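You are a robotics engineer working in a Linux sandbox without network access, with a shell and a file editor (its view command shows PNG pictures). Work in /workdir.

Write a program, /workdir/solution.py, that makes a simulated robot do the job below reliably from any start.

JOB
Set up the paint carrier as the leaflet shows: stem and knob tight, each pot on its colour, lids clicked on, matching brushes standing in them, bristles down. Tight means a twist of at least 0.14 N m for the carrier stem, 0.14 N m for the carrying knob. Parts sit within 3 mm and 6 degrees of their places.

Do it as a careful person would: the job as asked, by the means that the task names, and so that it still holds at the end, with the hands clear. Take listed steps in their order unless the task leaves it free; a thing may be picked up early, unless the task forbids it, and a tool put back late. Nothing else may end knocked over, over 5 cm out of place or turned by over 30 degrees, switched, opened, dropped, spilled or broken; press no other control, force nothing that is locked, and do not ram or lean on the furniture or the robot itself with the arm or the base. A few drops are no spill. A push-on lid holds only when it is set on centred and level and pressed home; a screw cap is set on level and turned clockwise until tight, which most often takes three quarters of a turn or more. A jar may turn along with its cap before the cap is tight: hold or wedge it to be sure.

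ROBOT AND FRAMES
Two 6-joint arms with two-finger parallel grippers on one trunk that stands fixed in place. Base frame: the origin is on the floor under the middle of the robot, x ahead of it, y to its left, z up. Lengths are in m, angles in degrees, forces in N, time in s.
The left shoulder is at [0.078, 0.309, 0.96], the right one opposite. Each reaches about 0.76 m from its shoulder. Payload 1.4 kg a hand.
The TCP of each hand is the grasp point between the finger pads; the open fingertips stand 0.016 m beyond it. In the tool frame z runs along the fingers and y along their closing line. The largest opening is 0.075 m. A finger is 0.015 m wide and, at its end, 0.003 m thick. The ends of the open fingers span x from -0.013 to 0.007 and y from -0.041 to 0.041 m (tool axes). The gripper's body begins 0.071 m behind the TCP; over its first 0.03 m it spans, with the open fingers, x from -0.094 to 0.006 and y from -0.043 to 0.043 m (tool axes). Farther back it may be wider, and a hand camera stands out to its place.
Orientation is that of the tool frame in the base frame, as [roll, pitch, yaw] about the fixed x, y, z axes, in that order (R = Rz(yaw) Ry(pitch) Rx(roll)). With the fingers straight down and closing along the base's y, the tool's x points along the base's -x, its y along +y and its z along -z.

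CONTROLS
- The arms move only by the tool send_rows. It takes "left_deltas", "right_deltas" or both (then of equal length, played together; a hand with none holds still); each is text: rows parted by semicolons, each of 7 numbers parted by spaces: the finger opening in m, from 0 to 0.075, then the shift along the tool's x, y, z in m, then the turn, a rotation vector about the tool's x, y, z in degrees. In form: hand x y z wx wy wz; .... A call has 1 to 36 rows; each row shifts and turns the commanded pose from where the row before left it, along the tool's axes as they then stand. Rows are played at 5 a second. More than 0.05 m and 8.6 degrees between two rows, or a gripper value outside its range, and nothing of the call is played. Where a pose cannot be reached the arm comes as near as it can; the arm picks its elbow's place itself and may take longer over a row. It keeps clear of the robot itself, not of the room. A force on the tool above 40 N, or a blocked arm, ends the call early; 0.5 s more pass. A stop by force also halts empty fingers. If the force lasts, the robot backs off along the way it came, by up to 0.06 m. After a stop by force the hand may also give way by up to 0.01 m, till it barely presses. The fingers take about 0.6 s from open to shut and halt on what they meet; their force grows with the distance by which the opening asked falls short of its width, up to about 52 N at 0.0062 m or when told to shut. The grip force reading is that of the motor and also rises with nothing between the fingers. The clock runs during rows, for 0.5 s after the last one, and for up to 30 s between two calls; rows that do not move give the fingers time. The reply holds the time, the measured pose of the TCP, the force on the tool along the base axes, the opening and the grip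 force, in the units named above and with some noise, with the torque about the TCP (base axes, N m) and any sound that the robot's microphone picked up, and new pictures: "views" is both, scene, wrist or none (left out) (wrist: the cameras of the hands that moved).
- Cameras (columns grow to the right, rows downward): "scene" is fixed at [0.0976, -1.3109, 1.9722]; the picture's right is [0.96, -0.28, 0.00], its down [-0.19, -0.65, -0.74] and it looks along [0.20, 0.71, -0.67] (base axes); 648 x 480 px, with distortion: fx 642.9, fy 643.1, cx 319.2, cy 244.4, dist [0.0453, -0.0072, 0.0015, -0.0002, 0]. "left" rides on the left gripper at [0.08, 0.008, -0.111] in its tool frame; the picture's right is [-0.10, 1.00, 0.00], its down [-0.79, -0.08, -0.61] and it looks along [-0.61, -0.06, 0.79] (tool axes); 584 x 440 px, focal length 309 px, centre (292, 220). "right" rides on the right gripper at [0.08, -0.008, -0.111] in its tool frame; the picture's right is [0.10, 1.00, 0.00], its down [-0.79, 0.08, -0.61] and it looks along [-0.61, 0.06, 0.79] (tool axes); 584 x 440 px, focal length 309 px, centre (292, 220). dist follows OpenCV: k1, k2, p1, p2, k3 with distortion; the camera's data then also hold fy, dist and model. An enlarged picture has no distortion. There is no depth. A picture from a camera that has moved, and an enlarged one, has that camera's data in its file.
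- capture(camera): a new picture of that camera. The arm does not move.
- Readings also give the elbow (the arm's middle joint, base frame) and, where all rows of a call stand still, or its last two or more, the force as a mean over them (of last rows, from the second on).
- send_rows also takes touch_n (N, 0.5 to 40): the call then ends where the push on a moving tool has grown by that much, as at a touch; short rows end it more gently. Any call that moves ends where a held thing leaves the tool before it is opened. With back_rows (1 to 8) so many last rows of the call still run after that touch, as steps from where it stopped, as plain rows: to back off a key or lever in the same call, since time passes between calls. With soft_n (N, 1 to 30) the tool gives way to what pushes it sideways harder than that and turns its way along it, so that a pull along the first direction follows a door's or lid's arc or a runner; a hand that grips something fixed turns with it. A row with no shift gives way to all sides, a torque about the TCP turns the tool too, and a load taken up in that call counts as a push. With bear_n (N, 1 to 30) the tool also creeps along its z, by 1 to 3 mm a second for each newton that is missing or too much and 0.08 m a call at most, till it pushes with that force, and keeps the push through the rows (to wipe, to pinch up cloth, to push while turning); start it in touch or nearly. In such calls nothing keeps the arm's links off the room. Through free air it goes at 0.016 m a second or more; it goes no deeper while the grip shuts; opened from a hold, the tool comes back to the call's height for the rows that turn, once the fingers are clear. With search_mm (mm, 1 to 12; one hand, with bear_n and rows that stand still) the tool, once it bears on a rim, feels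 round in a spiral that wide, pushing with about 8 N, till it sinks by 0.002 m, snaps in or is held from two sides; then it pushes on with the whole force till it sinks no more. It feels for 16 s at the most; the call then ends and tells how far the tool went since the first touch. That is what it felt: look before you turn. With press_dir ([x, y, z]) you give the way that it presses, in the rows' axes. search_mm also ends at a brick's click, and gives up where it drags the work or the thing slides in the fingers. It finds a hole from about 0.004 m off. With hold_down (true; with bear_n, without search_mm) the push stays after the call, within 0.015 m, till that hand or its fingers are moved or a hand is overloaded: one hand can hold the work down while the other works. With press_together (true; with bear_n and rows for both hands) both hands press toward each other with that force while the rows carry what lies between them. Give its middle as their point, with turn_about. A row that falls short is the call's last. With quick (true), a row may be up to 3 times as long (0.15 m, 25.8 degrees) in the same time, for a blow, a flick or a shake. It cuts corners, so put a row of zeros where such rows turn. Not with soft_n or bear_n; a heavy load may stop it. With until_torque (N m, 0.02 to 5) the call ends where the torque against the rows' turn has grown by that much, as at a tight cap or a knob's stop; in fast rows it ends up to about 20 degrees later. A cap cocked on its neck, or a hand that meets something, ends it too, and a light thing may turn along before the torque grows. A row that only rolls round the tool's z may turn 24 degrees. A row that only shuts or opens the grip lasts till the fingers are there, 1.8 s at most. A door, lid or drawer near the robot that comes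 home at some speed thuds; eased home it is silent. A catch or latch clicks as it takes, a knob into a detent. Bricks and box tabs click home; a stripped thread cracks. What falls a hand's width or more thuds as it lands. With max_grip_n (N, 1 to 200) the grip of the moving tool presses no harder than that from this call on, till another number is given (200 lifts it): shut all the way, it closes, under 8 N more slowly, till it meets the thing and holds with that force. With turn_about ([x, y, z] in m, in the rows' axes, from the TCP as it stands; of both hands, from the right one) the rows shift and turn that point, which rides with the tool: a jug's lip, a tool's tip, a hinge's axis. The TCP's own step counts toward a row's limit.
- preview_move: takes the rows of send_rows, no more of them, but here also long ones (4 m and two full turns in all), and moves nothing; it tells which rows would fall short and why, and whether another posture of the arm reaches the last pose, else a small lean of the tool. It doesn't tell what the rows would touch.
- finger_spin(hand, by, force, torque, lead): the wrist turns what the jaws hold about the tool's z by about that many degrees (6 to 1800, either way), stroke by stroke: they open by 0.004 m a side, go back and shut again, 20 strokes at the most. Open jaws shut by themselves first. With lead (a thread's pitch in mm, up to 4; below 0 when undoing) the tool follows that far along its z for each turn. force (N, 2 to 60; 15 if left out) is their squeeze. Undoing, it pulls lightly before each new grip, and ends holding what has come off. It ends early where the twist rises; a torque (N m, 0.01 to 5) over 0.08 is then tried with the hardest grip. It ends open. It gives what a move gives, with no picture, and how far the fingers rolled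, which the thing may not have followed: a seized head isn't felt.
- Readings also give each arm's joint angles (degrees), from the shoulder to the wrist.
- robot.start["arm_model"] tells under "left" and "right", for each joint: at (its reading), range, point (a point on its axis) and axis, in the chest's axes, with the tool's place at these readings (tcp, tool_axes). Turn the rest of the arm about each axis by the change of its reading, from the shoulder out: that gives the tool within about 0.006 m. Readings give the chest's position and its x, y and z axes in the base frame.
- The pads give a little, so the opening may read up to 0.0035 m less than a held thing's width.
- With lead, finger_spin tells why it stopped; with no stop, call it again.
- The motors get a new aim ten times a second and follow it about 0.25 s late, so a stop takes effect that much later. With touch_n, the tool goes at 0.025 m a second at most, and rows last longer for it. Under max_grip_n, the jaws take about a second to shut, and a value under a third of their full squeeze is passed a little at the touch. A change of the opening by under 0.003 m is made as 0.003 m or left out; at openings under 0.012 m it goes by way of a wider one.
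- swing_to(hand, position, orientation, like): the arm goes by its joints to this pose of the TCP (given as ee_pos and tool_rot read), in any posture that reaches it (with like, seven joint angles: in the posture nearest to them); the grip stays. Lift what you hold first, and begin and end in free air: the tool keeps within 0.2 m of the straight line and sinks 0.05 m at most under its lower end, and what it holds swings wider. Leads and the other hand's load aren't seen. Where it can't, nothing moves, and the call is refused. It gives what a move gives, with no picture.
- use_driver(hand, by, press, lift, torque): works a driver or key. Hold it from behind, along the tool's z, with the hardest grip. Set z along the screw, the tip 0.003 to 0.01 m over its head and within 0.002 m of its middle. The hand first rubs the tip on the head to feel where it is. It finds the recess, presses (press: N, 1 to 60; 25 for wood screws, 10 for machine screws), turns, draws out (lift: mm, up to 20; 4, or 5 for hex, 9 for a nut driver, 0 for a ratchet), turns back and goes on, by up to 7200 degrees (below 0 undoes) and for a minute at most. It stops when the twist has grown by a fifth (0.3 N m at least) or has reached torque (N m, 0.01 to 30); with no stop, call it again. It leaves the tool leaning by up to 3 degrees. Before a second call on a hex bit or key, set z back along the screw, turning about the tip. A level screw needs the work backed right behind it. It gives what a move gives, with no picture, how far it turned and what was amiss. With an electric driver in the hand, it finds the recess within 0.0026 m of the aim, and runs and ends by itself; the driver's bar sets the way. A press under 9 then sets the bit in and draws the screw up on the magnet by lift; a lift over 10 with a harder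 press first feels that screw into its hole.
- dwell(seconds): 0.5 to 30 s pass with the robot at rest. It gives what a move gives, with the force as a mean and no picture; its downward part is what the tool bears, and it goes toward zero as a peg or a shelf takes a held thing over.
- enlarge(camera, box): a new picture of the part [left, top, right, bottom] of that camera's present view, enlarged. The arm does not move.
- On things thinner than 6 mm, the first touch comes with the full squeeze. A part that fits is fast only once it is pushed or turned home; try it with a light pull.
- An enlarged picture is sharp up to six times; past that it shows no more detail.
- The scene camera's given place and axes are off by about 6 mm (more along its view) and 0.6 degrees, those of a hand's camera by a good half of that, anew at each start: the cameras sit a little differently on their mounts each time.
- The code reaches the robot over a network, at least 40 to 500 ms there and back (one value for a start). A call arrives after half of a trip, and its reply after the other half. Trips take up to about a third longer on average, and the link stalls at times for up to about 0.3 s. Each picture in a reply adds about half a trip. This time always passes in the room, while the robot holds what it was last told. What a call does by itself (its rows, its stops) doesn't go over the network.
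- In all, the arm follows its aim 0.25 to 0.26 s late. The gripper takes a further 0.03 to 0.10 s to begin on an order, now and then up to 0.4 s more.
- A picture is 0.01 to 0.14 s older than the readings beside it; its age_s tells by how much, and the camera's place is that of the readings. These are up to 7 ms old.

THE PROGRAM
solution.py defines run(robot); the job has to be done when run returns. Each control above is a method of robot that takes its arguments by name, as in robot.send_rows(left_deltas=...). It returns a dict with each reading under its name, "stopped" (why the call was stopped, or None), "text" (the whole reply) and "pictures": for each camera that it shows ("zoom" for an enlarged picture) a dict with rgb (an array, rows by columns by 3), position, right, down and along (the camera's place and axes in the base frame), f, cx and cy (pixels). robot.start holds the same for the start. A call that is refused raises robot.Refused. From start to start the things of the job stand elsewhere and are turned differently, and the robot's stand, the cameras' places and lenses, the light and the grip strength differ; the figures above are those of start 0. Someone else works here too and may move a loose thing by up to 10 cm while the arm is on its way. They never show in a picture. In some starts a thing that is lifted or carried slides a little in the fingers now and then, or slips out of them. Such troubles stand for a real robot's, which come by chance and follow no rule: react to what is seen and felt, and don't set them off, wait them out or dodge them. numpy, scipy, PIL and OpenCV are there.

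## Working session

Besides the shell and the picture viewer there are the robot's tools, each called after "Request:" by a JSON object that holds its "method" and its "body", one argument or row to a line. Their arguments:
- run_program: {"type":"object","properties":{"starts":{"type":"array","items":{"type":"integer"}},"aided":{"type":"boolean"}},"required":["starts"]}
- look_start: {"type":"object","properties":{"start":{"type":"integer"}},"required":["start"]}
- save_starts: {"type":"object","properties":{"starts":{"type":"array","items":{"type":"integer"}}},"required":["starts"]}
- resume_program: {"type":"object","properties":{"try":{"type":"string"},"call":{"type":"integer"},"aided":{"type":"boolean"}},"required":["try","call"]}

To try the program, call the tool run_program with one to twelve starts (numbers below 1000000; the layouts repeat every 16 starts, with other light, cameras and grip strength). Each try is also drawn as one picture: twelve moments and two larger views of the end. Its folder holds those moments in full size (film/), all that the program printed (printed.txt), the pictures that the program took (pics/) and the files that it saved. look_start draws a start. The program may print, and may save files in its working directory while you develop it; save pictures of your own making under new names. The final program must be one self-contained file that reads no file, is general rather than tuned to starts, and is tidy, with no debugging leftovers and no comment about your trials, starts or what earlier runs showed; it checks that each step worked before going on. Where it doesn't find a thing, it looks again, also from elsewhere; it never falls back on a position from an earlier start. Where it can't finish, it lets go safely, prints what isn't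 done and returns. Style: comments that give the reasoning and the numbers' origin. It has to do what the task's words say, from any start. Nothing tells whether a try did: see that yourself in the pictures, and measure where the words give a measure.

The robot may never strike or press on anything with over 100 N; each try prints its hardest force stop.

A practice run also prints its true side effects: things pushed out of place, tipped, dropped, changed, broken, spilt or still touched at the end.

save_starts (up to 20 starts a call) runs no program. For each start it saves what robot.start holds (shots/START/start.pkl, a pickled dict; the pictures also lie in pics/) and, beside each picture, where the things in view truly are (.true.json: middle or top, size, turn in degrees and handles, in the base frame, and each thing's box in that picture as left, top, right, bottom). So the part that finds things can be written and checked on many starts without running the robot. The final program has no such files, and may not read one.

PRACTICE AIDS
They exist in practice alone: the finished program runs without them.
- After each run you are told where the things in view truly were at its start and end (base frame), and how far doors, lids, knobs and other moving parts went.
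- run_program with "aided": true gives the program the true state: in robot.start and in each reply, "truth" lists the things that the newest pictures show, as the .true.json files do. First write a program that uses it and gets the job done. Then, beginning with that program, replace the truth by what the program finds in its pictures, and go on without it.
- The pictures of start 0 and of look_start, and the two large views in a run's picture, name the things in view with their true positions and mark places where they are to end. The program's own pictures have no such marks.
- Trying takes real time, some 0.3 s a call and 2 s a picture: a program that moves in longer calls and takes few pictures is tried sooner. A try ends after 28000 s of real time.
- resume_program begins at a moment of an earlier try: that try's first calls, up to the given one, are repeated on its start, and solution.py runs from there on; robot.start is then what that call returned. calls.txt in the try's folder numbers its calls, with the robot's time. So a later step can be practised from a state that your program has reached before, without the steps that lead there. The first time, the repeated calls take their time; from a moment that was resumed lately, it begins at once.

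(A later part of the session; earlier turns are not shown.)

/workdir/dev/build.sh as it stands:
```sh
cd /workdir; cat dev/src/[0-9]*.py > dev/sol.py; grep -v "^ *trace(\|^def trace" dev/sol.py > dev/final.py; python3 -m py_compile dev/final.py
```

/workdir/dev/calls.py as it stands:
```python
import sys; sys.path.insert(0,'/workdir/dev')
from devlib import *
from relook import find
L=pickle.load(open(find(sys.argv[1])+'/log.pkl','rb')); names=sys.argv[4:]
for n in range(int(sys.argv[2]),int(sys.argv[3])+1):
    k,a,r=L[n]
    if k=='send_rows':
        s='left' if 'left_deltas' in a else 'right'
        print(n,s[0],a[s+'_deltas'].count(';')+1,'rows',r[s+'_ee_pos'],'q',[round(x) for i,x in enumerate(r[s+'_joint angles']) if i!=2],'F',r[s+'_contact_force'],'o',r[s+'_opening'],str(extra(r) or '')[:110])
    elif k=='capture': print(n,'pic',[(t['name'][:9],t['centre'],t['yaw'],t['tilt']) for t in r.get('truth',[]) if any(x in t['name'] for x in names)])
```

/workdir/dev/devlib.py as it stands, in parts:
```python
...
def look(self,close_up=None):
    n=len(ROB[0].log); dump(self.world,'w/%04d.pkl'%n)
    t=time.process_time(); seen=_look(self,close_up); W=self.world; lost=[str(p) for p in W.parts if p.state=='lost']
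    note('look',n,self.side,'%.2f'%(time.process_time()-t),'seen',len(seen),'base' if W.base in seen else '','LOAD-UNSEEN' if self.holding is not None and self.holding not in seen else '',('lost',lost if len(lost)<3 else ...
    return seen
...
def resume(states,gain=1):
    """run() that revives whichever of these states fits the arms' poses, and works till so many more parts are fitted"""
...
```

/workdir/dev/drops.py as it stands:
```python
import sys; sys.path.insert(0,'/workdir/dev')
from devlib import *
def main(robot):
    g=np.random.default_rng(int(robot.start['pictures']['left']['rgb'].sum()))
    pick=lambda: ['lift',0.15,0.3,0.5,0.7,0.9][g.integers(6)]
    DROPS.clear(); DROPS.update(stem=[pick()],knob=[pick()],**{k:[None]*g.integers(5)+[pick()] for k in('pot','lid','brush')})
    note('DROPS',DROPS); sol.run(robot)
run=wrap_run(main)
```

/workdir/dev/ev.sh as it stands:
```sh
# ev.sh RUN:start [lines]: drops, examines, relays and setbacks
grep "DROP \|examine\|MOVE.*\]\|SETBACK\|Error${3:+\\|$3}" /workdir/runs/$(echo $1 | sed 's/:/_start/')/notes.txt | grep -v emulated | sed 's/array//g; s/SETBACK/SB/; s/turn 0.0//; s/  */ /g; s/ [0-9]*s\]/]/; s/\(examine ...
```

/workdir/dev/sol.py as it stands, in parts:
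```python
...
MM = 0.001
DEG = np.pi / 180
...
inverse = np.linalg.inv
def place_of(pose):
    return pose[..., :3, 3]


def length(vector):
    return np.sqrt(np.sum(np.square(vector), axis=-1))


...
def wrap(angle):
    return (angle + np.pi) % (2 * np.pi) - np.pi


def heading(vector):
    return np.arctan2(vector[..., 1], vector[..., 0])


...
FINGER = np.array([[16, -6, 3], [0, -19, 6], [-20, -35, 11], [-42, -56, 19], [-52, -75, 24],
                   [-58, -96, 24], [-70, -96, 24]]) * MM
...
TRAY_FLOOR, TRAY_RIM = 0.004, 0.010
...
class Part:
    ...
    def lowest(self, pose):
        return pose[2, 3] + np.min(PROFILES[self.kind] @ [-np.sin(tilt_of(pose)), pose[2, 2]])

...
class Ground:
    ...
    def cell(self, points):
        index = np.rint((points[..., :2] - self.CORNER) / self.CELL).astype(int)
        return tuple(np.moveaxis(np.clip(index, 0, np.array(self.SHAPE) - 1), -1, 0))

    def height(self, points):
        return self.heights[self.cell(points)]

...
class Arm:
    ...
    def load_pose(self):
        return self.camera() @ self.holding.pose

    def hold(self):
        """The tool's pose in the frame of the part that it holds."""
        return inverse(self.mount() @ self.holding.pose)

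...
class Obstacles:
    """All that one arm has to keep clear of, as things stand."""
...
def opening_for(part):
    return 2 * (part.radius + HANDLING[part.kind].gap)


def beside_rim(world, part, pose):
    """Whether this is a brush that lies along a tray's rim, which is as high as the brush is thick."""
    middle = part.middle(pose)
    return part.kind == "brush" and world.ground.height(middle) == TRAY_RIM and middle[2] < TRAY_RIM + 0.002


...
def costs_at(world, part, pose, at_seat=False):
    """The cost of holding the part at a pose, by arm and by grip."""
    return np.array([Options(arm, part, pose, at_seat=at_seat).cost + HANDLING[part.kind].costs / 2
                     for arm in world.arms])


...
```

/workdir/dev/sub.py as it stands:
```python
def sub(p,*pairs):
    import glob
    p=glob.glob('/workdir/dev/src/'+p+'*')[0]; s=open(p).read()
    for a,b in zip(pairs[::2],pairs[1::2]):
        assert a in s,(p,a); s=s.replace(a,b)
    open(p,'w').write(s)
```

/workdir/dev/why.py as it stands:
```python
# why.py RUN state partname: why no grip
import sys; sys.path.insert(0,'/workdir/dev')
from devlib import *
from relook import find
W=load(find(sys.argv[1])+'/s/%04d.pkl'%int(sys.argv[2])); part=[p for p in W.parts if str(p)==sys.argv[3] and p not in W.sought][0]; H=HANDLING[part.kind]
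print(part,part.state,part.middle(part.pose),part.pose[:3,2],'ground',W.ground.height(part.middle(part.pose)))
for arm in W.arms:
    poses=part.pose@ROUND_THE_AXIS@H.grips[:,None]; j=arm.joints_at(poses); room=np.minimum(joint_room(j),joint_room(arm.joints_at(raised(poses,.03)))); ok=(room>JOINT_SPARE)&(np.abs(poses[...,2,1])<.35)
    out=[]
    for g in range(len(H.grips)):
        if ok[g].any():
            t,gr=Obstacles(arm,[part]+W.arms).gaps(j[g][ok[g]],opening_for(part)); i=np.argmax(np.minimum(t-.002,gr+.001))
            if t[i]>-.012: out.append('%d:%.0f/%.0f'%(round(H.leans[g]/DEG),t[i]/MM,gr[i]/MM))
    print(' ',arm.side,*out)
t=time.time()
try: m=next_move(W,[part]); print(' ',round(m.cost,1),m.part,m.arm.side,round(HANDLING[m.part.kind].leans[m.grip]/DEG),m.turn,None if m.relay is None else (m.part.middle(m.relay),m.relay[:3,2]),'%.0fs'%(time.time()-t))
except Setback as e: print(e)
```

Request:
{"method": "resume_program", "body": {
  "try": "033_start4",
  "call": 1258,
  "aided": true
}}

```text
start 4: the program ran to its end; ended at 3065 s after 138 calls; force stops 0; side effects: none; picture: runs/036_start4/film.png
truly, at the start (base frame, m): carrier base middle [0.375, -0.043, 0.761], turned -179.0 degrees; red pot middle [0.448, 0.359, 0.771], turned -89.0 degrees; red stubby brush middle [0.421, -0.309, 0.756], turned -97.0 degrees; yellow pot middle [0.347, 0.185, 0.771], turned -89.0 degrees; yellow stubby brush middle [0.409, -0.404, 0.756], turned -97.0 degrees; green pot middle [0.413, 0.274, 0.771], turned 118.0 degrees; green stubby brush middle [0.426, -0.261, 0.756], turned -97.0 degrees; blue pot middle [0.343, 0.357, 0.771], turned -89.0 degrees; blue stubby brush middle [0.415, -0.356, 0.756], turned -97.0 degrees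; purple pot middle [0.421, 0.19, 0.771], turned 161.0 degrees; purple stubby brush middle [0.403, -0.452, 0.756], turned -97.0 degrees; funnel lid middle [0.238, 0.354, 0.752], turned 91.0 degrees; funnel lid middle [0.24, 0.268, 0.752], turned 91.0 degrees; funnel lid middle [0.242, 0.182, 0.752], turned 91.0 degrees; funnel lid middle [0.265, -0.251, 0.752], turned 83.0 degrees; funnel lid middle [0.255, -0.337, 0.752], turned 83.0 degrees
truly, at the end (base frame, m): carrier base middle [0.37, -0.038, 0.761], turned -75.0 degrees; red pot middle [0.304, -0.055, 0.779], turned -98.0 degrees; red stubby brush middle [0.305, -0.055, 0.824], turned 35.0 degrees; yellow pot middle [0.366, -0.106, 0.779], turned -116.0 degrees; yellow stubby brush middle [0.365, -0.106, 0.824], turned -104.0 degrees; green pot middle [0.434, -0.063, 0.779], turned 81.0 degrees; green stubby brush middle [0.441, -0.199, 0.746], turned 84.0 degrees; blue pot middle [0.413, 0.015, 0.779], turned 8.0 degrees; blue stubby brush middle [0.413, 0.015, 0.824], turned 37.0 degrees; purple pot middle [0.333, 0.019, 0.779], turned -89.0 degrees; funnel lid middle [0.413, 0.015, 0.801], turned -97.0 degrees; funnel lid middle [0.366, -0.106, 0.801], turned 9.0 degrees; funnel lid middle [0.434, -0.063, 0.801], turned -146.0 degrees; funnel lid middle [0.304, -0.055, 0.801], turned -100.0 degrees; carrier stem middle [0.37, -0.038, 0.817], turned 43.0 degrees; carrying knob middle [0.37, -0.038, 0.868], turned 102.0 degrees
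Setback: the green brush is not seen between the fingers
Setback: the green brush is not seen where it was
Setback: no grip takes the green brush from where it lies to its place
Setback: no grip takes the green brush from where it lies to its place
Setback: no grip takes the green brush from where it lies to its place
Setback: no grip takes the green brush from where it lies to its place
Setback: no grip takes the green brush from where it lies to its place
Setback: no grip takes the green brush from where it lies to its place
Setback: no grip takes the green brush from where it lies to its place
Setback: no grip takes the green brush from where it lies to its place
Setback: no grip takes the green brush from where it lies to its place
Setback: no grip takes the green brush from where it lies to its place
Setback: no grip takes the green brush from where it lies to its place
Setback: no grip takes the green brush from where it lies to its place
Not done: green brush
```

```bash
cd /workdir; sh dev/ev.sh 034:1 22 MOVE; echo; sh dev/ev.sh 035:3 8 MOVE; echo; sh dev/ev.sh 036:4 6 MOVE; ls runs/036_start4/s | head -4 | tr '\n' ' '; python3 dev/why.py 036:4 $(ls runs/036_start4/s | sed -n 5p | cut -c1-4) "green brush"; python3 dev/calls.py 036:4 2 8 | cut -c1-120; python3 dev/calls.py 035:3 2 10 | cut -c1-120
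```

```text
[1] MOVE 21.5 stem left None lean 110 [0.36 0.05 0.01]
[1] SB the left hand has no room or reach for this grip on the stem
[1] MOVE 5.1 purple pot left None lean 15 [0.29 0.03 0. ]
[23] SB no grip takes the stem from where it lies to its place
[42] examine stem  [537.38 75.45 16.57] [ 0.97 -0.23 -0.01]
[42] SB no grip takes the stem from where it lies to its place
[60] examine stem  [538.62 74.86 16.1 ] [ 0.97 -0.24 -0.02]
[60] MOVE 41.9 stem left None lean 110 [0.48 0.05 0.01]
[101] examine stem  [500.46 22.66 16.24] [ 0.71 -0.7  -0.01]
[101] MOVE 24.1 stem right None lean -90 [ 0.58 -0.14 0.01]
[143] examine stem  [ 569.92 -185.66 15.75] [-0. -1. -0.]
[143] MOVE 10.6 stem right None lean -50 [ 0.29 -0.22 0. ]
[164] MOVE 2.1 stem right None lean 10 None

[1] MOVE 21.9 knob right None lean -130 [ 0.4 -0.41 0.02]
[9] SB the fingers shut to 0.0435 m which is not the knob's width
[12] MOVE 24.9 knob right None lean -130 [ 0.4 -0.41 0.02]
[56] examine knob  [ 397.54 -392.37 25.15] [ 0.01 1.  -0.02]
[56] MOVE 13.1 knob right None lean 60 None

[19] examine green brush  [ 443.85 -207.8  3.05] [-1.  0.09 -0.01]
[19] MOVE 8.2 green brush right 2 lean -75 None
[24] SB the green brush is not seen between the fingers
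[25] MOVE 11.0 green brush right 2 lean -75 None
[28] SB the green brush is not seen where it was
[47] examine green brush  [ 447.67 -198.13 0.94] [-0.99 0.11 -0.02]
0001.pkl 0019.pkl 0025.pkl 0029.pkl green brush loose [ 0.45 -0.2   0.01] [-0.99  0.11 -0.02] ground 0.0
  right -62:1/-8 -55:-5/-8 -75:16/-3 -75:0/-4 -65:2/-4 -65:5/-7 -55:4/-7 -55:-1/-8
  left -62:1/-8 -55:-5/-8 -75:0/-4 -65:2/-4 -65:-8/-5 -55:4/-7 -55:-1/-8
no grip takes the green brush from where it lies to its place
2 r 5 rows [0.2959, -0.3033, 0.9058] q [-4, -35, 152, 29, 71, -69] F [0.9, -0.4, -0.6] o 0.014 
3 pic []
4 r 13 rows [0.4444, -0.187, 0.9033] q [16, 40, 68, 71, 90, 1] F [-1.0, -1.4, 0.2] o 0.014 
5 r 3 rows [0.4444, -0.1869, 0.9033] q [16, 40, 68, 71, 90, 1] F [-2.3, -0.8, 0.2] o 0.014 
6 pic []
8 r 14 rows [0.2311, -0.149, 0.9508] q [51, -36, 141, 48, 118, 87] F [0.2, 1.0, 1.1] o 0.014 
2 r 12 rows [0.5375, -0.1601, 0.8051] q [24, 37, 111, -14, 120, 23] F [-2.9, -0.6, 1.1] o 0.0598 
3 pic []
5 r 6 rows [0.5418, -0.1607, 0.7733] q [24, 43, 109, -17, 121, 25] F [-2.0, -0.3, 0.7] o 0.0598 
6 pic []
7 r 3 rows [0.5437, -0.1573, 0.7691] q [24, 44, 108, -16, 121, 27] F [-2.3, -0.4, 1.4] o 0.0598 
8 r 3 rows [0.542, -0.1584, 0.7677] q [24, 44, 108, -16, 121, 27] F [-0.5, -0.4, 0.5] o 0.0598 
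9 r 1 rows [0.541, -0.1586, 0.767] q [24, 44, 108, -16, 121, 26] F [-0.9, -1.0, 1.5] o 0.0435 
10 r 5 rows [0.5411, -0.1586, 0.7671] q [24, 44, 108, -16, 121, 26] F [-0.2, -0.7, 1.4] o 0.0435 
```

```bash
cd /workdir; python3 - <<'E'
import sys; sys.path.insert(0,'dev')
from sub import sub
sub('70','''    """Whether this is a brush that lies along a tray's rim, which is as high as the brush is thick."""
    middle = part.middle(pose)
    return part.kind == "brush" and world.ground.height(middle) == TRAY_RIM and middle[2] < TRAY_RIM + 0.002
''','''    """Whether a fallen part lies along a tray's rim and is too thin to be gripped above that."""
    return (part.kind in ("brush", "stem") and abs(pose[2, 2]) < 0.3 and part.lowest(pose) < TRAY_FLOOR + 0.003
            and world.ground.even[world.ground.cell(part.middle(pose))] < opening_for(part) / 2 + 0.008)
''')
sub('80','''so it comes down on the brush's flank and rolls it off''','''so it comes down on the part's flank and rolls it off''',
'''.gap + part.radius / 2)''','''.gap + FINGER[0, 2])''',
'''    if landmark not in arm.look() and landmark.misses:
''','''    if landmark not in arm.look() and landmark.misses and not beside_rim(world, part, expected):
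''')
sub('20','TRAY_FLOOR, TRAY_RIM = 0.004, 0.010','TRAY_FLOOR, TRAY_RIM = 0.004, 0.013')
E
sh dev/build.sh; cat >> dev/devlib.py <<'E'
_load=load
def load(name):
    W=_load(name); W.ground.heights[W.ground.heights>.008]=TRAY_RIM; return W
E
cat > /tmp/a.py <<'E'
import sys; sys.path.insert(0,'/workdir/dev')
from devlib import *
for run in sorted(glob.glob('/workdir/runs/02[57]_*')+glob.glob('/workdir/runs/03[03]_*')):
    W=load(sorted(glob.glob(run+'/s/*'))[1]); P=[p for p in W.parts[1:] if p.state=='loose']; rim=W.ground.heights>.008; C=[]
    for h in (.010,.013):
        W.ground.heights[rim]=h; C.append(np.array([costs_at(W,p,p.pose).min() for p in P]))
    d=C[1]-C[0]; i=np.nanargmax(d); b=[str(p) for p in P if beside_rim(W,p,p.pose)]
    if d[i]>.3 or b or not np.isfinite(C[1]).all(): print(run[-10:],P[i],C[0][i].round(1),C[1][i].round(1),b,min(p.lowest(p.pose) for p in W.brushes).round(4))
E
python3 /tmp/a.py; cat > solution.py <<'E'
import sys; sys.path.insert(0,'/workdir/dev')
from devlib import *
run=resume('033:1:108 033:3:234 033:4:1258')
E
```

```text
025_start8 lid 6.1 7.3 [] 0.0094
7_start101 red brush 2.3 inf [] 0.0097
27_start24 lid 0.8 1.5 [] 0.0094
027_start6 stem 0.0 0.0 [] 0.0092
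0_start101 purple pot 1.6 2.0 [] 0.0094
30_start40 lid 6.1 9.8 [] 0.0099
030_start6 purple pot 3.4 4.2 [] 0.0092
033_start4 knob 0.7 1.1 [] 0.0101/tmp/a.py:7: RuntimeWarning: invalid value encountered in subtract
  d=C[1]-C[0]; i=np.nanargmax(d); b=[str(p) for p in P if beside_rim(W,p,p.pose)]
```

Request:
{"method": "resume_program", "body": {
  "try": "033_start4",
  "call": 1258,
  "aided": true
}}

```text
start 4: the program ran to its end; ended at 2918 s after 129 calls; force stops 0; side effects: none; picture: runs/037_start4/film.png
truly, at the start (base frame, m): carrier base middle [0.375, -0.043, 0.761], turned -179.0 degrees; red pot middle [0.448, 0.359, 0.771], turned -89.0 degrees; red stubby brush middle [0.421, -0.309, 0.756], turned -97.0 degrees; yellow pot middle [0.347, 0.185, 0.771], turned -89.0 degrees; yellow stubby brush middle [0.409, -0.404, 0.756], turned -97.0 degrees; green pot middle [0.413, 0.274, 0.771], turned 118.0 degrees; green stubby brush middle [0.426, -0.261, 0.756], turned -97.0 degrees; blue pot middle [0.343, 0.357, 0.771], turned -89.0 degrees; blue stubby brush middle [0.415, -0.356, 0.756], turned -97.0 degrees; purple pot middle [0.421, 0.19, 0.771], turned 161.0 degrees; purple stubby brush middle [0.403, -0.452, 0.756], turned -97.0 degrees; funnel lid middle [0.238, 0.354, 0.752], turned 91.0 degrees; funnel lid middle [0.24, 0.268, 0.752], turned 91.0 degrees; funnel lid middle [0.242, 0.182, 0.752], turned 91.0 degrees; funnel lid middle [0.265, -0.251, 0.752], turned 83.0 degrees; funnel lid middle [0.255, -0.337, 0.752], turned 83.0 degrees
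truly, at the end (base frame, m): carrier base middle [0.37, -0.038, 0.761], turned -75.0 degrees; red pot middle [0.304, -0.055, 0.779], turned -98.0 degrees; red stubby brush middle [0.305, -0.055, 0.824], turned 35.0 degrees; yellow pot middle [0.366, -0.106, 0.779], turned -116.0 degrees; yellow stubby brush middle [0.365, -0.106, 0.824], turned -104.0 degrees; green pot middle [0.434, -0.063, 0.779], turned 81.0 degrees; green stubby brush middle [0.432, -0.062, 0.824], turned 50.0 degrees; blue pot middle [0.413, 0.015, 0.779], turned 8.0 degrees; blue stubby brush middle [0.413, 0.015, 0.824], turned 37.0 degrees; purple stubby brush middle [0.333, 0.02, 0.824], turned 33.0 degrees; funnel lid middle [0.413, 0.015, 0.801], turned -97.0 degrees; funnel lid middle [0.366, -0.106, 0.801], turned 9.0 degrees; funnel lid middle [0.434, -0.063, 0.801], turned -146.0 degrees; funnel lid middle [0.304, -0.055, 0.801], turned -100.0 degrees; carrier stem middle [0.37, -0.038, 0.817], turned 43.0 degrees; carrying knob middle [0.37, -0.038, 0.868], turned 102.0 degrees
Setback: the green brush does not come to rest over its place
Setback: the right hand has no room or reach for this grip on the green brush
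The carrier is set up.
```

```bash
cd /workdir; python3 - <<'E'
import sys; sys.path.insert(0,'dev')
from sub import sub
sub('70','''        highest_ground = part.lowest(pose) if beside_rim(arm.world, part, pose) else np.inf
        obstacles = Obstacles(arm, [part] + arm.world.arms, highest_ground)
''','''        obstacles = Obstacles(arm, [part] + arm.world.arms, highest_ground(arm.world, part, pose))
''','''def awkwardness(''','''def highest_ground(world, part, pose):
    """How much of a rim counts for the fingers.  Parts are laid out clear of its crest."""
    if part in world.sought:
        return TRAY_RIM - 0.003
    return part.lowest(pose) if beside_rim(world, part, pose) else TRAY_RIM


def awkwardness(''','''        cost[within] = np.where((things > 0.002) & (ground > -0.001), np.sum(np.square(terms), axis=0), np.inf)
''','''        # For a part that has given trouble, the fingertips may rest lightly on the ground.
        fits = (things > 0.002) & (ground > -min(1 + 1.5 * part.searches, 5) * MM)
        cost[within] = np.where(fits, np.sum(np.square(terms), axis=0), np.inf)
''')
E
sh dev/build.sh; sh dev/ev.sh 037:4 30 "MOVE\|line_up\|held\| in "
```

```text
[19] examine green brush  [ 443.73 -208.26 4.45] [-1.  0.08 0.01]
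[19] MOVE 7.8 green brush right 2 lean -75 None
[29] held [-0.16 11.98 -0.61 10.32 2.36 24.79] 0.0097
[40] line_up [-1.15 -1.08 55.75] 0.4
[43] line_up [-0.5 -1.56 55.23] 0.6
[47] line_up [ 1.65 -1.02 56.48] 0.7
[49] line_up [ 1.77 -1.05 56.37] 0.9
[51] line_up [ 1.85 -1.12 56.27] 1.0
[51] SB the green brush does not come to rest over its place
[85] examine green brush  [ 496.28 -116.8  16.99] [-0.05 -0.99 0.13]
[85] MOVE 6.1 green brush right 2 lean -55 None
[88] SB the right hand has no room or reach for this grip on the green brush
[89] MOVE 9.9 green brush right 2 lean 75 None
[99] held [ 0.02 -0.06 0.22 -0.51 0.36 -0.1 ] 0.01
[105] line_up [-0.77 1.66 55.8 ] 0.3
[109] line_up [ 0.07 -0.02 56.13] 0.3
[123] in [4.22 3.94 2.02] 2.6
```

```bash
cd /workdir; grep inspect runs/037_start4/notes.txt | sed -n 3p; python3 dev/calls.py 037:4 124 126 "green stub" | grep pic | cut -c1-120; python3 - <<'E'
import sys; sys.path.insert(0,'dev')
from sub import sub
sub('40','''        """Correct till the tool is this near to a pose sideways, and twice that in height.
        The soft joints overshoot a small step, so each step is 0.6 of what is lacking."""
''','''        """Correct till the tool, or the foot of its load, is this near to its goal sideways, and twice
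        that in height.  The soft joints overshoot a small step, so each is 0.6 of what is lacking."""
''','''            if max(length(lack[3:5]), abs(lack[5]) / 2) < within and length(lack[:3]) < 1 * DEG:
''','''            gap = lack[3:] if self.holding is None else place_of(goal @ inverse(self.hold()) - self.load_pose())
            if max(length(gap[:2]), abs(gap[2]) / 2) < within and length(lack[:3]) < 1 * DEG:
''')
E
sh dev/build.sh; cp dev/drops.py solution.py
```

```text
125 pic [('green stu', [0.432, -0.062, 0.824], 50.0, 4)]
```

Request:
{"method": "run_program", "body": {
  "starts": [0,5,7,8,9,12],
  "aided": true
}}

```text
start 0: the program ran to its end; ended at 3140 s after 1568 calls; force stops 0; side effects: none; picture: runs/038_start0/film.png
truly, at the start (base frame, m): carrier base middle [0.454, -0.054, 0.761], turned -156.0 degrees; red pot middle [0.629, 0.321, 0.771], turned 7.0 degrees; red stubby brush middle [0.546, -0.308, 0.756], turned -91.0 degrees; yellow pot middle [0.494, 0.157, 0.771], turned -90.0 degrees; yellow stubby brush middle [0.545, -0.404, 0.756], turned -91.0 degrees; green pot middle [0.599, 0.243, 0.771], turned -90.0 degrees; green stubby brush middle [0.547, -0.26, 0.756], turned -91.0 degrees; blue pot middle [0.494, 0.329, 0.771], turned -90.0 degrees; blue stubby brush middle [0.546, -0.356, 0.756], turned -91.0 degrees; purple pot middle [0.599, 0.157, 0.771], turned -90.0 degrees; purple stubby brush middle [0.544, -0.452, 0.756], turned -91.0 degrees; funnel lid middle [0.389, 0.329, 0.752], turned 90.0 degrees; funnel lid middle [0.389, 0.243, 0.752], turned 90.0 degrees; funnel lid middle [0.389, 0.157, 0.752], turned 90.0 degrees; funnel lid middle [0.386, -0.267, 0.752], turned 89.0 degrees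; funnel lid middle [0.425, -0.367, 0.752], turned -161.0 degrees
truly, at the end (base frame, m): carrier base middle [0.45, -0.054, 0.761], turned 104.0 degrees; red pot middle [0.516, -0.038, 0.779], turned -153.0 degrees; red stubby brush middle [0.546, -0.308, 0.756], turned -91.0 degrees; yellow pot middle [0.454, 0.013, 0.779], turned 70.0 degrees; yellow stubby brush middle [0.545, -0.404, 0.756], turned -91.0 degrees; green pot middle [0.387, -0.03, 0.779], turned 180.0 degrees; green stubby brush middle [0.547, -0.26, 0.756], turned -91.0 degrees; blue pot middle [0.406, -0.107, 0.779], turned 99.0 degrees; blue stubby brush middle [0.546, -0.356, 0.756], turned -91.0 degrees; purple pot middle [0.486, -0.112, 0.779], turned 75.0 degrees; purple stubby brush middle [0.544, -0.452, 0.756], turned -91.0 degrees; funnel lid middle [0.389, 0.33, 0.752], turned 90.0 degrees; funnel lid middle [0.388, 0.244, 0.752], turned 90.0 degrees; funnel lid middle [0.388, 0.158, 0.752], turned 90.0 degrees; funnel lid middle [0.386, -0.267, 0.752], turned 89.0 degrees; funnel lid middle [0.486, -0.112, 0.803], turned -170.0 degrees
Setback: the held thing left the tool (emulated)
Setback: a straight move lies outside the left arm's range
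Setback: a straight move lies outside the left arm's range
Setback: the held thing left the tool (emulated)
Setback: stopped in row 3 (right hand): the held thing left the tool; the commanded pose is now the measured one
Setback: the knob is not seen in the fingers
Setback: the held thing left the tool (emulated)
Setback: the held thing left the tool (emulated)
Setback: the lid is nowhere to be seen
Setback: the lid is nowhere to be seen
Setback: the lid is nowhere to be seen
v/devlib.py", line 107, in attempt
    if not ok and open('notes.txt').read().count('nowhere')>2: raise RuntimeError('dev: three failed searches')
                                                               ^^^^^^^^^^^^^^^^^^^^^^^^^^^^^^^^^^^^^^^^^^^^^^^^
RuntimeError: dev: three failed searches

start 5: the program ran to its end; ended at 3818 s after 1613 calls; force stops 0; side effects: none; picture: runs/038_start5/film.png
truly, at the start (base frame, m): carrier base middle [0.467, 0.005, 0.761], turned -73.0 degrees; red pot middle [0.68, 0.429, 0.767], turned 14.0 degrees; red stubby brush middle [0.519, -0.282, 0.756], turned -96.0 degrees; yellow pot middle [0.44, 0.204, 0.771], turned -90.0 degrees; yellow stubby brush middle [0.509, -0.378, 0.756], turned -96.0 degrees; green pot middle [0.528, 0.305, 0.771], turned -178.0 degrees; green stubby brush middle [0.524, -0.234, 0.756], turned -96.0 degrees; blue pot middle [0.44, 0.376, 0.771], turned -90.0 degrees; blue stubby brush middle [0.514, -0.33, 0.756], turned -96.0 degrees; purple pot middle [0.725, 0.256, 0.767], turned -80.0 degrees; purple stubby brush middle [0.504, -0.425, 0.756], turned -96.0 degrees; funnel lid middle [0.335, 0.376, 0.752], turned 90.0 degrees; funnel lid middle [0.335, 0.29, 0.752], turned 90.0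 degrees; funnel lid middle [0.335, 0.204, 0.752], turned 90.0 degrees; funnel lid middle [0.363, -0.228, 0.752], turned 84.0 degrees; funnel lid middle [0.34, -0.332, 0.752], turned -2.0 degrees
truly, at the end (base frame, m): carrier base middle [0.463, 0.016, 0.761], turned 7.0 degrees; red pot middle [0.472, -0.052, 0.779], turned 57.0 degrees; red stubby brush middle [0.519, -0.282, 0.756], turned -96.0 degrees; yellow pot middle [0.53, 0.003, 0.779], turned -13.0 degrees; yellow stubby brush middle [0.509, -0.385, 0.755], turned -110.0 degrees; green pot middle [0.496, 0.075, 0.779], turned -34.0 degrees; green stubby brush middle [0.524, -0.234, 0.756], turned -96.0 degrees; blue pot middle [0.416, 0.065, 0.779], turned 3.0 degrees; blue stubby brush middle [0.514, -0.33, 0.756], turned -96.0 degrees; purple pot middle [0.402, -0.014, 0.779], turned -85.0 degrees; purple stubby brush middle [0.504, -0.425, 0.756], turned -96.0 degrees; funnel lid middle [0.335, 0.376, 0.752], turned 90.0 degrees; funnel lid middle [0.416, 0.065, 0.801], turned 46.0 degrees; funnel lid middle [0.496, 0.075, 0.801], turned 135.0 degrees; funnel lid middle [0.402, -0.017, 0.808], turned 81.0 degrees; funnel lid middle [0.472, -0.052, 0.801], turned 100.0 degrees
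Setback: the held thing left the tool (emulated)
Setback: the held thing left the tool (emulated)
Setback: the held thing left the tool (emulated)
Setback: the held thing left the tool (emulated)
Setback: the lid is nowhere to be seen
Setback: the lid is nowhere to be seen
Setback: the lid is nowhere to be seen
v/devlib.py", line 107, in attempt
    if not ok and open('notes.txt').read().count('nowhere')>2: raise RuntimeError('dev: three failed searches')
                                                               ^^^^^^^^^^^^^^^^^^^^^^^^^^^^^^^^^^^^^^^^^^^^^^^^
RuntimeError: dev: three failed searches

start 7: the program ran to its end; ended at 2232 s after 1326 calls; force stops 0; side effects: none; picture: runs/038_start7/film.png
truly, at the start (base frame, m): carrier base middle [0.516, -0.099, 0.761], turned 21.0 degrees; red pot middle [0.587, 0.318, 0.771], turned 61.0 degrees; red stubby brush middle [0.577, -0.362, 0.756], turned -94.0 degrees; yellow pot middle [0.487, 0.124, 0.771], turned -90.0 degrees; yellow stubby brush middle [0.571, -0.457, 0.756], turned -94.0 degrees; green pot middle [0.544, 0.213, 0.771], turned 104.0 degrees; green stubby brush middle [0.581, -0.314, 0.756], turned -94.0 degrees; blue pot middle [0.488, 0.296, 0.771], turned -90.0 degrees; blue stubby brush middle [0.574, -0.409, 0.756], turned -94.0 degrees; purple pot middle [0.703, 0.178, 0.767], turned 111.0 degrees; purple stubby brush middle [0.567, -0.505, 0.756], turned -94.0 degrees; funnel lid middle [0.383, 0.296, 0.752], turned 90.0 degrees; funnel lid middle [0.382, 0.21, 0.752], turned 90.0 degrees; funnel lid middle [0.382, 0.124, 0.752], turned 90.0 degrees; funnel lid middle [0.419, -0.312, 0.752], turned 86.0 degrees; funnel lid middle [0.463, -0.419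, 0.752], turned 87.0 degrees
truly, at the end (base frame, m): carrier base middle [0.507, -0.089, 0.761], turned -39.0 degrees; red pot middle [0.464, -0.142, 0.779], turned 114.0 degrees; red stubby brush middle [0.464, -0.141, 0.824], turned -168.0 degrees; yellow pot middle [0.544, -0.146, 0.779], turned -147.0 degrees; yellow stubby brush middle [0.545, -0.146, 0.824], turned -178.0 degrees; green pot middle [0.573, -0.071, 0.779], turned -43.0 degrees; green stubby brush middle [0.581, -0.315, 0.756], turned -94.0 degrees; blue pot middle [0.511, -0.021, 0.779], turned 171.0 degrees; blue stubby brush middle [0.511, -0.02, 0.824], turned 52.0 degrees; purple pot middle [0.443, -0.065, 0.779], turned 129.0 degrees; purple stubby brush middle [0.443, -0.065, 0.824], turned 50.0 degrees; funnel lid middle [0.573, -0.071, 0.801], turned -77.0 degrees; funnel lid middle [0.544, -0.146, 0.801], turned -95.0 degrees; funnel lid middle [0.464, -0.142, 0.801], turned 83.0 degrees; funnel lid middle [0.511, -0.021, 0.801], turned -121.0 degrees; funnel lid middle [0.443, -0.065, 0.801], turned -47.0 degrees
Setback: the held thing left the tool (emulated)
Setback: the held thing left the tool (emulated)
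Setback: the held thing left the tool (emulated)
Setback: the held thing left the tool (emulated)
Setback: the held thing left the tool (emulated)
Setback: there is no free place for the purple brush
Setback: the purple brush is not seen in the fingers
Setback: there is no free place for the purple brush
Setback: the purple brush is not seen in the fingers
Setback: there is no free place for the purple brush
Setback: the purple brush is not seen in the fingers
Setback: there is no free place for the purple brush
Setback: the purple brush is not seen in the fingers
Setback: there is no free place for the purple brush
Setback: the purple brush is not seen in the fingers
Setback: there is no free place for the purple brush
Setback: the purple brush is not seen in the fingers
Setback: there is no free place for the purple brush
Setback: the purple brush is not seen in the fingers
Setback: there is no free place for the purple brush
Setback: the purple brush is not seen in the fingers
Setback: there is no free place for the purple brush
Setback: the purple brush is not seen in the fingers
Setback: there is no free place for the purple brush
Setback: the purple brush is not seen in the fingers
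Setback: there is no free place for the purple brush
Setback: the purple brush is not seen in the fingers
Setback: there is no free place for the purple brush
Setback: the purple brush is not seen in the fingers
Setback: there is no free place for the purple brush
Setback: the purple brush is not seen in the fingers
Setback: there is no free place for the purple brush
Setback: the purple brush is not seen in the fingers
Setback: there is no free place for the purple brush
Setback: the purple brush is not seen in the fingers
Setback: there is no free place for the purple brush
Setback: the purple brush is not seen in the fingers
Setback: there is no free place for the purple brush
Setback: the purple brush is not seen in the fingers
Setback: there is no free place for the purple brush
Setback: the purple brush is not seen in the fingers
Setback: there is no free place for the purple brush
Setback: the purple brush is not seen in the fingers
Setback: there is no free place for the purple brush
Not done: green brush, purple brush

start 8: the program ran to its end; ended at 3402 s after 1745 calls; force stops 3, the hardest at 43 N; side effects: none; picture: runs/038_start8/film.png
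truly, at the start (base frame, m): carrier base middle [0.271, -0.015, 0.761], turned 16.0 degrees; red pot middle [0.422, 0.41, 0.771], turned -86.0 degrees; red stubby brush middle [0.401, -0.262, 0.756], turned -90.0 degrees; yellow pot middle [0.329, 0.232, 0.771], turned -86.0 degrees; yellow stubby brush middle [0.401, -0.358, 0.756], turned -90.0 degrees; green pot middle [0.571, 0.264, 0.767], turned -136.0 degrees; green stubby brush middle [0.401, -0.214, 0.756], turned -90.0 degrees; blue pot middle [0.317, 0.403, 0.771], turned -86.0 degrees; blue stubby brush middle [0.401, -0.31, 0.756], turned -90.0 degrees; purple pot middle [0.553, 0.359, 0.767], turned 120.0 degrees; purple stubby brush middle [0.401, -0.406, 0.756], turned -90.0 degrees; funnel lid middle [0.213, 0.396, 0.752], turned 94.0 degrees; funnel lid middle [0.218, 0.311, 0.752], turned 94.0 degrees; funnel lid middle [0.224, 0.225, 0.752], turned 94.0 degrees; funnel lid middle [0.24, -0.224, 0.752], turned 90.0 degrees; funnel lid middle [0.23, -0.305, 0.752], turned 166.0 degrees
truly, at the end (base frame, m): carrier base middle [0.264, 0.029, 0.761], turned -165.0 degrees; red pot middle [0.246, 0.094, 0.779], turned 39.0 degrees; red stubby brush middle [0.401, -0.262, 0.756], turned -90.0 degrees; yellow pot middle [0.196, 0.033, 0.779], turned 82.0 degrees; yellow stubby brush middle [0.401, -0.358, 0.756], turned -90.0 degrees; green pot middle [0.239, -0.034, 0.779], turned 65.0 degrees; green stubby brush middle [0.401, -0.214, 0.756], turned -90.0 degrees; blue pot middle [0.316, -0.014, 0.779], turned 149.0 degrees; blue stubby brush middle [0.401, -0.31, 0.756], turned -90.0 degrees; purple pot middle [0.321, 0.065, 0.779], turned 124.0 degrees; purple stubby brush middle [0.401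, -0.406, 0.756], turned -90.0 degrees; funnel lid middle [0.213, 0.396, 0.752], turned 94.0 degrees; funnel lid middle [0.239, -0.034, 0.801], turned 59.0 degrees; funnel lid middle [0.321, 0.065, 0.803], turned 125.0 degrees; funnel lid middle [0.246, 0.094, 0.801], turned 87.0 degrees; funnel lid middle [0.316, -0.014, 0.801], turned 115.0 degrees
Setback: the held thing left the tool (emulated)
Setback: the held thing left the tool (emulated)
Setback: the held thing left the tool (emulated)
Setback: stopped in row 3 (left hand): the force on the tool passed its limit at 42 N (the readings are from after the stop); the commanded pose is now the measured one
Setback: the green pot is not seen in the fingers
Setback: stopped in row 2 (left hand): the force on the tool passed its limit at 43 N (the readings are from after the stop); the commanded pose is now the measured one
Setback: the green pot is not seen in the fingers
Setback: stopped in row 3 (left hand): the force on the tool passed its limit at 41 N (the readings are from after the stop); the commanded pose is now the measured one
Setback: the green pot does not come to rest over its place
Setback: the held thing left the tool (emulated)
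Setback: the lid is nowhere to be seen
Setback: the lid is nowhere to be seen
Setback: the lid is nowhere to be seen
v/devlib.py", line 107, in attempt
    if not ok and open('notes.txt').read().count('nowhere')>2: raise RuntimeError('dev: three failed searches')
                                                               ^^^^^^^^^^^^^^^^^^^^^^^^^^^^^^^^^^^^^^^^^^^^^^^^
RuntimeError: dev: three failed searches

start 9: the program ran to its end; ended at 3554 s after 1967 calls; force stops 0; side effects: carrier brush purple is still touched; picture: runs/038_start9/film.png
truly, at the start (base frame, m): carrier base middle [0.472, 0.01, 0.761], turned -79.0 degrees; red pot middle [0.561, 0.381, 0.771], turned 160.0 degrees; red stubby brush middle [0.545, -0.255, 0.756], turned -86.0 degrees; yellow pot middle [0.478, 0.221, 0.771], turned -92.0 degrees; yellow stubby brush middle [0.552, -0.351, 0.756], turned -86.0 degrees; green pot middle [0.7, 0.312, 0.767], turned 50.0 degrees; green stubby brush middle [0.542, -0.208, 0.756], turned -86.0 degrees; blue pot middle [0.484, 0.393, 0.771], turned -92.0 degrees; blue stubby brush middle [0.549, -0.303, 0.756], turned -86.0 degrees; purple pot middle [0.56, 0.207, 0.771], turned -7.0 degrees; purple stubby brush middle [0.556, -0.399, 0.756], turned -86.0 degrees; funnel lid middle [0.379, 0.397, 0.752], turned 88.0 degrees; funnel lid middle [0.376, 0.311, 0.752], turned 88.0 degrees; funnel lid middle [0.373, 0.225, 0.752], turned 88.0 degrees; funnel lid middle [0.382, -0.229, 0.752], turned 94.0 degrees; funnel lid middle [0.364, -0.32, 0.752], turned -53.0 degrees
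truly, at the end (base frame, m): carrier base middle [0.475, 0.036, 0.761], turned 72.0 degrees; red pot middle [0.541, 0.016, 0.779], turned -59.0 degrees; red stubby brush middle [0.436, 0.091, 0.824], turned 37.0 degrees; yellow pot middle [0.515, 0.092, 0.779], turned -29.0 degrees; yellow stubby brush middle [0.514, 0.092, 0.824], turned -16.0 degrees; green pot middle [0.435, 0.091, 0.779], turned -63.0 degrees; green stubby brush middle [0.478, -0.028, 0.823], turned 166.0 degrees; blue pot middle [0.41, 0.015, 0.779], turned -78.0 degrees; blue stubby brush middle [0.54, 0.016, 0.824], turned -64.0 degrees; purple pot middle [0.476, -0.032, 0.779], turned 109.0 degrees; purple stubby brush middle [0.476, -0.038, 0.876], turned 168.0 degrees; funnel lid middle [0.515, 0.092, 0.801], turned -32.0 degrees; funnel lid middle [0.541, 0.016, 0.801], turned 9.0 degrees; funnel lid middle [0.476, -0.032, 0.801], turned -149.0 degrees; funnel lid middle [0.435, 0.091, 0.801], turned 20.0 degrees; funnel lid middle [0.41, 0.015, 0.801], turned -31.0 degrees
Setback: the held thing left the tool (emulated)
Setback: the held thing left the tool (emulated)
Setback: the held thing left the tool (emulated)
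Setback: the held thing left the tool (emulated)
Setback: the held thing left the tool (emulated)
Setback: a straight move lies outside the right arm's range
Setback: the blue brush is not seen where it was
Setback: the purple brush is not seen where it was
Setback: stopped in row 2 (right hand): the held thing left the tool; the commanded pose is now the measured one
Setback: the left hand has no room or reach for this grip on the yellow brush
Setback: the right hand has no room or reach for this grip on the purple brush
Setback: the purple brush stays 0.0512 m over its seat
Setback: a straight move lies outside the right arm's range
Setback: no clear way for the right arm
Setback: the right hand has no room or reach for this grip on the purple brush
Setback: no clear way for the right arm
Setback: the right hand has no room or reach for this grip on the purple brush
Setback: no clear way for the right arm
Setback: the right hand has no room or reach for this grip on the purple brush
Setback: no clear way for the right arm
Setback: the right hand has no room or reach for this grip on the purple brush
Setback: no clear way for the right arm
Setback: the right hand has no room or reach for this grip on the purple brush
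Setback: no clear way for the right arm
Setback: the right hand has no room or reach for this grip on the purple brush
Setback: no clear way for the right arm
Setback: the right hand has no room or reach for this grip on the purple brush
Setback: no clear way for the right arm
Setback: the right hand has no room or reach for this grip on the purple brush
Setback: no clear way for the right arm
Setback: the right hand has no room or reach for this grip on the purple brush
Setback: no clear way for the right arm
Setback: the right hand has no room or reach for this grip on the purple brush
Setback: no clear way for the right arm
Setback: the right hand has no room or reach for this grip on the purple brush
Setback: no clear way for the right arm
Setback: the right hand has no room or reach for this grip on the purple brush
Setback: no clear way for the right arm
Setback: a straight move lies outside the right arm's range
Setback: no clear way for the right arm
Not done: purple brush

start 12: the program ran to its end; ended at 2582 s after 1417 calls; force stops 0; side effects: none; picture: runs/038_start12/film.png
truly, at the start (base frame, m): carrier base middle [0.513, -0.118, 0.761], turned 18.0 degrees; red pot middle [0.563, 0.273, 0.771], turned -158.0 degrees; red stubby brush middle [0.558, -0.375, 0.756], turned -93.0 degrees; yellow pot middle [0.483, 0.098, 0.771], turned -91.0 degrees; yellow stubby brush middle [0.553, -0.471, 0.756], turned -93.0 degrees; green pot middle [0.559, 0.127, 0.771], turned 38.0 degrees; green stubby brush middle [0.56, -0.327, 0.756], turned -93.0 degrees; blue pot middle [0.485, 0.27, 0.771], turned -91.0 degrees; blue stubby brush middle [0.555, -0.423, 0.756], turned -93.0 degrees; purple stubby brush middle [0.55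, -0.519, 0.756], turned -93.0 degrees; funnel lid middle [0.38, 0.271, 0.752], turned 89.0 degrees; funnel lid middle [0.379, 0.185, 0.752], turned 89.0 degrees; funnel lid middle [0.378, 0.099, 0.752], turned 89.0 degrees; funnel lid middle [0.399, -0.329, 0.752], turned 87.0 degrees; funnel lid middle [0.425, -0.429, 0.752], turned -166.0 degrees; carrier stem middle [0.484, 0.184, 0.793], turned 89.0 degrees
truly, at the end (base frame, m): carrier base middle [0.504, -0.107, 0.761], turned 59.0 degrees; red pot middle [0.562, -0.142, 0.779], turned 22.0 degrees; red stubby brush middle [0.562, -0.142, 0.824], turned 180.0 degrees; yellow pot middle [0.555, -0.063, 0.779], turned 68.0 degrees; yellow stubby brush middle [0.555, -0.063, 0.824], turned -11.0 degrees; green pot middle [0.478, -0.044, 0.779], turned -103.0 degrees; green stubby brush middle [0.478, -0.045, 0.824], turned -10.0 degrees; blue pot middle [0.436, -0.112, 0.779], turned -88.0 degrees; blue stubby brush middle [0.435, -0.112, 0.824], turned 95.0 degrees; purple pot middle [0.488, -0.172, 0.779], turned 83.0 degrees; purple stubby brush middle [0.489, -0.172, 0.824], turned 119.0 degrees; funnel lid middle [0.488, -0.172, 0.801], turned -170.0 degrees; funnel lid middle [0.478, -0.044, 0.801], turned -73.0 degrees; funnel lid middle [0.562, -0.142, 0.801], turned -177.0 degrees; funnel lid middle [0.555, -0.063, 0.801], turned -49.0 degrees; funnel lid middle [0.436, -0.112, 0.801], turned -12.0 degrees
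Setback: the held thing left the tool (emulated)
Setback: the held thing left the tool (emulated)
Setback: the right hand has no room or reach for this grip on the knob
Setback: the held thing left the tool (emulated)
Setback: the held thing left the tool (emulated)
Setback: the lid is not seen in the fingers
Setback: the held thing left the tool (emulated)
Setback: the blue brush does not get over its place
The carrier is set up.
```

```bash
cd /workdir; sh dev/ev.sh 038:9 60 "MOVE.*brush" | sed -n '/brush/,$p' | head -22; python3 - <<'E'
import sys; sys.path.insert(0,'/workdir/dev')
from devlib import *
run='/workdir/runs/038_start9'; L=pickle.load(open(run+'/log.pkl','rb')); F=sorted(glob.glob(run+'/w/*')); last=0; ty=None
for f,g in zip(F[20:],F[21:]):
    n=int(f[-8:-4]); W=load(g); t=[t for t in L[n][2].get('truth',[]) if 'base' in t['name']]
    if t:
        e=wrap(heading(W.base.pose[:3,0])-t[0]['yaw']*DEG)/DEG
        if abs(e-last)>12: print(n,round(e),t[0]['yaw'],t[0]['centre'],end=' | ')
        last=e
E
```

```text
[959] MOVE 3.0 yellow brush right 1 lean -62 None
[972] DROP yellow brush [ 0.58 -0.12 0.08]
[994] examine yellow brush  [ 483.69 -108.15 26.52] [-0.07 0.93 0.35]
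[994] MOVE 3.3 purple brush right 4 lean -62 None
[1015] SB a straight move lies outside the right arm's range
[1046] examine purple brush  [ 617.83 -113.3  -0.71] [-1.  0.02 -0.04]
[1046] MOVE 4.0 blue brush right 3 lean -62 None
[1052] SB the blue brush is not seen where it was
[1055] MOVE 1.3 green brush right 2 lean -55 None
[1087] MOVE 5.4 blue brush right 3 lean -62 None
[1114] MOVE 7.2 red brush right 0 lean -62 turn 100.0 None
[1128] MOVE 3.6 red brush right 0 lean -62 None
[1163] MOVE 12.9 purple brush right 4 lean -65 None
[1167] SB the purple brush is not seen where it was
[1190] examine purple brush  [ 617.43 -113.38 0.04] [-1.  -0.  -0.03]
[1208] examine yellow brush  [ 434.71 -123.74 5.21] [-0.77 0.64 0.04]
[1208] MOVE 7.4 yellow brush right 1 lean 75 None
[1217] SB stopped in row 2 right hand: the held thing left the tool; the commanded pose is now the m
[1238] examine yellow brush  [ 436.61 -120.87 7.58] [-0.76 0.65 0.02]
[1238] MOVE 8.2 yellow brush left 1 lean -65 None
[1424] SB the left hand has no room or reach for this grip on the yellow brush
[1460] examine yellow brush  [469.75 198.96 11.36] [-1.  -0.  0.03]
44 -90 -79.0 [0.472, 0.01, 0.761] | 550 131 -79.0 [0.472, 0.01, 0.761] | 557 -90 143.0 [0.473, 0.015, 0.761] | 898 180 143.0 [0.473, 0.015, 0.761] | 906 -90 53.0 [0.471, 0.016, 0.761] | 908 -179 53.0 [0.471, 0.016, 0.761] | 915 -90 -33.0 [0.473, 0.021, 0.761] | 981 54 -33.0 [0.473, 0.021, 0.761] | 1120 -46 -33.0 [0.473, 0.021, 0.761] | 1128 54 -132.0 [0.473, 0.024, 0.761] | 1459 -91 -132.0 [0.473, 0.024, 0.761] | 1515 169 -132.0 [0.473, 0.024, 0.761] | 1522 -91 130.0 [0.477, 0.028, 0.761] | 1527 -110 130.0 [0.477, 0.028, 0.761] | 1536 -90 112.0 [0.475, 0.031, 0.761] | 1847 -130 112.0 [0.475, 0.031, 0.761] | 1855 -90 72.0 [0.475, 0.036, 0.761] |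 
```

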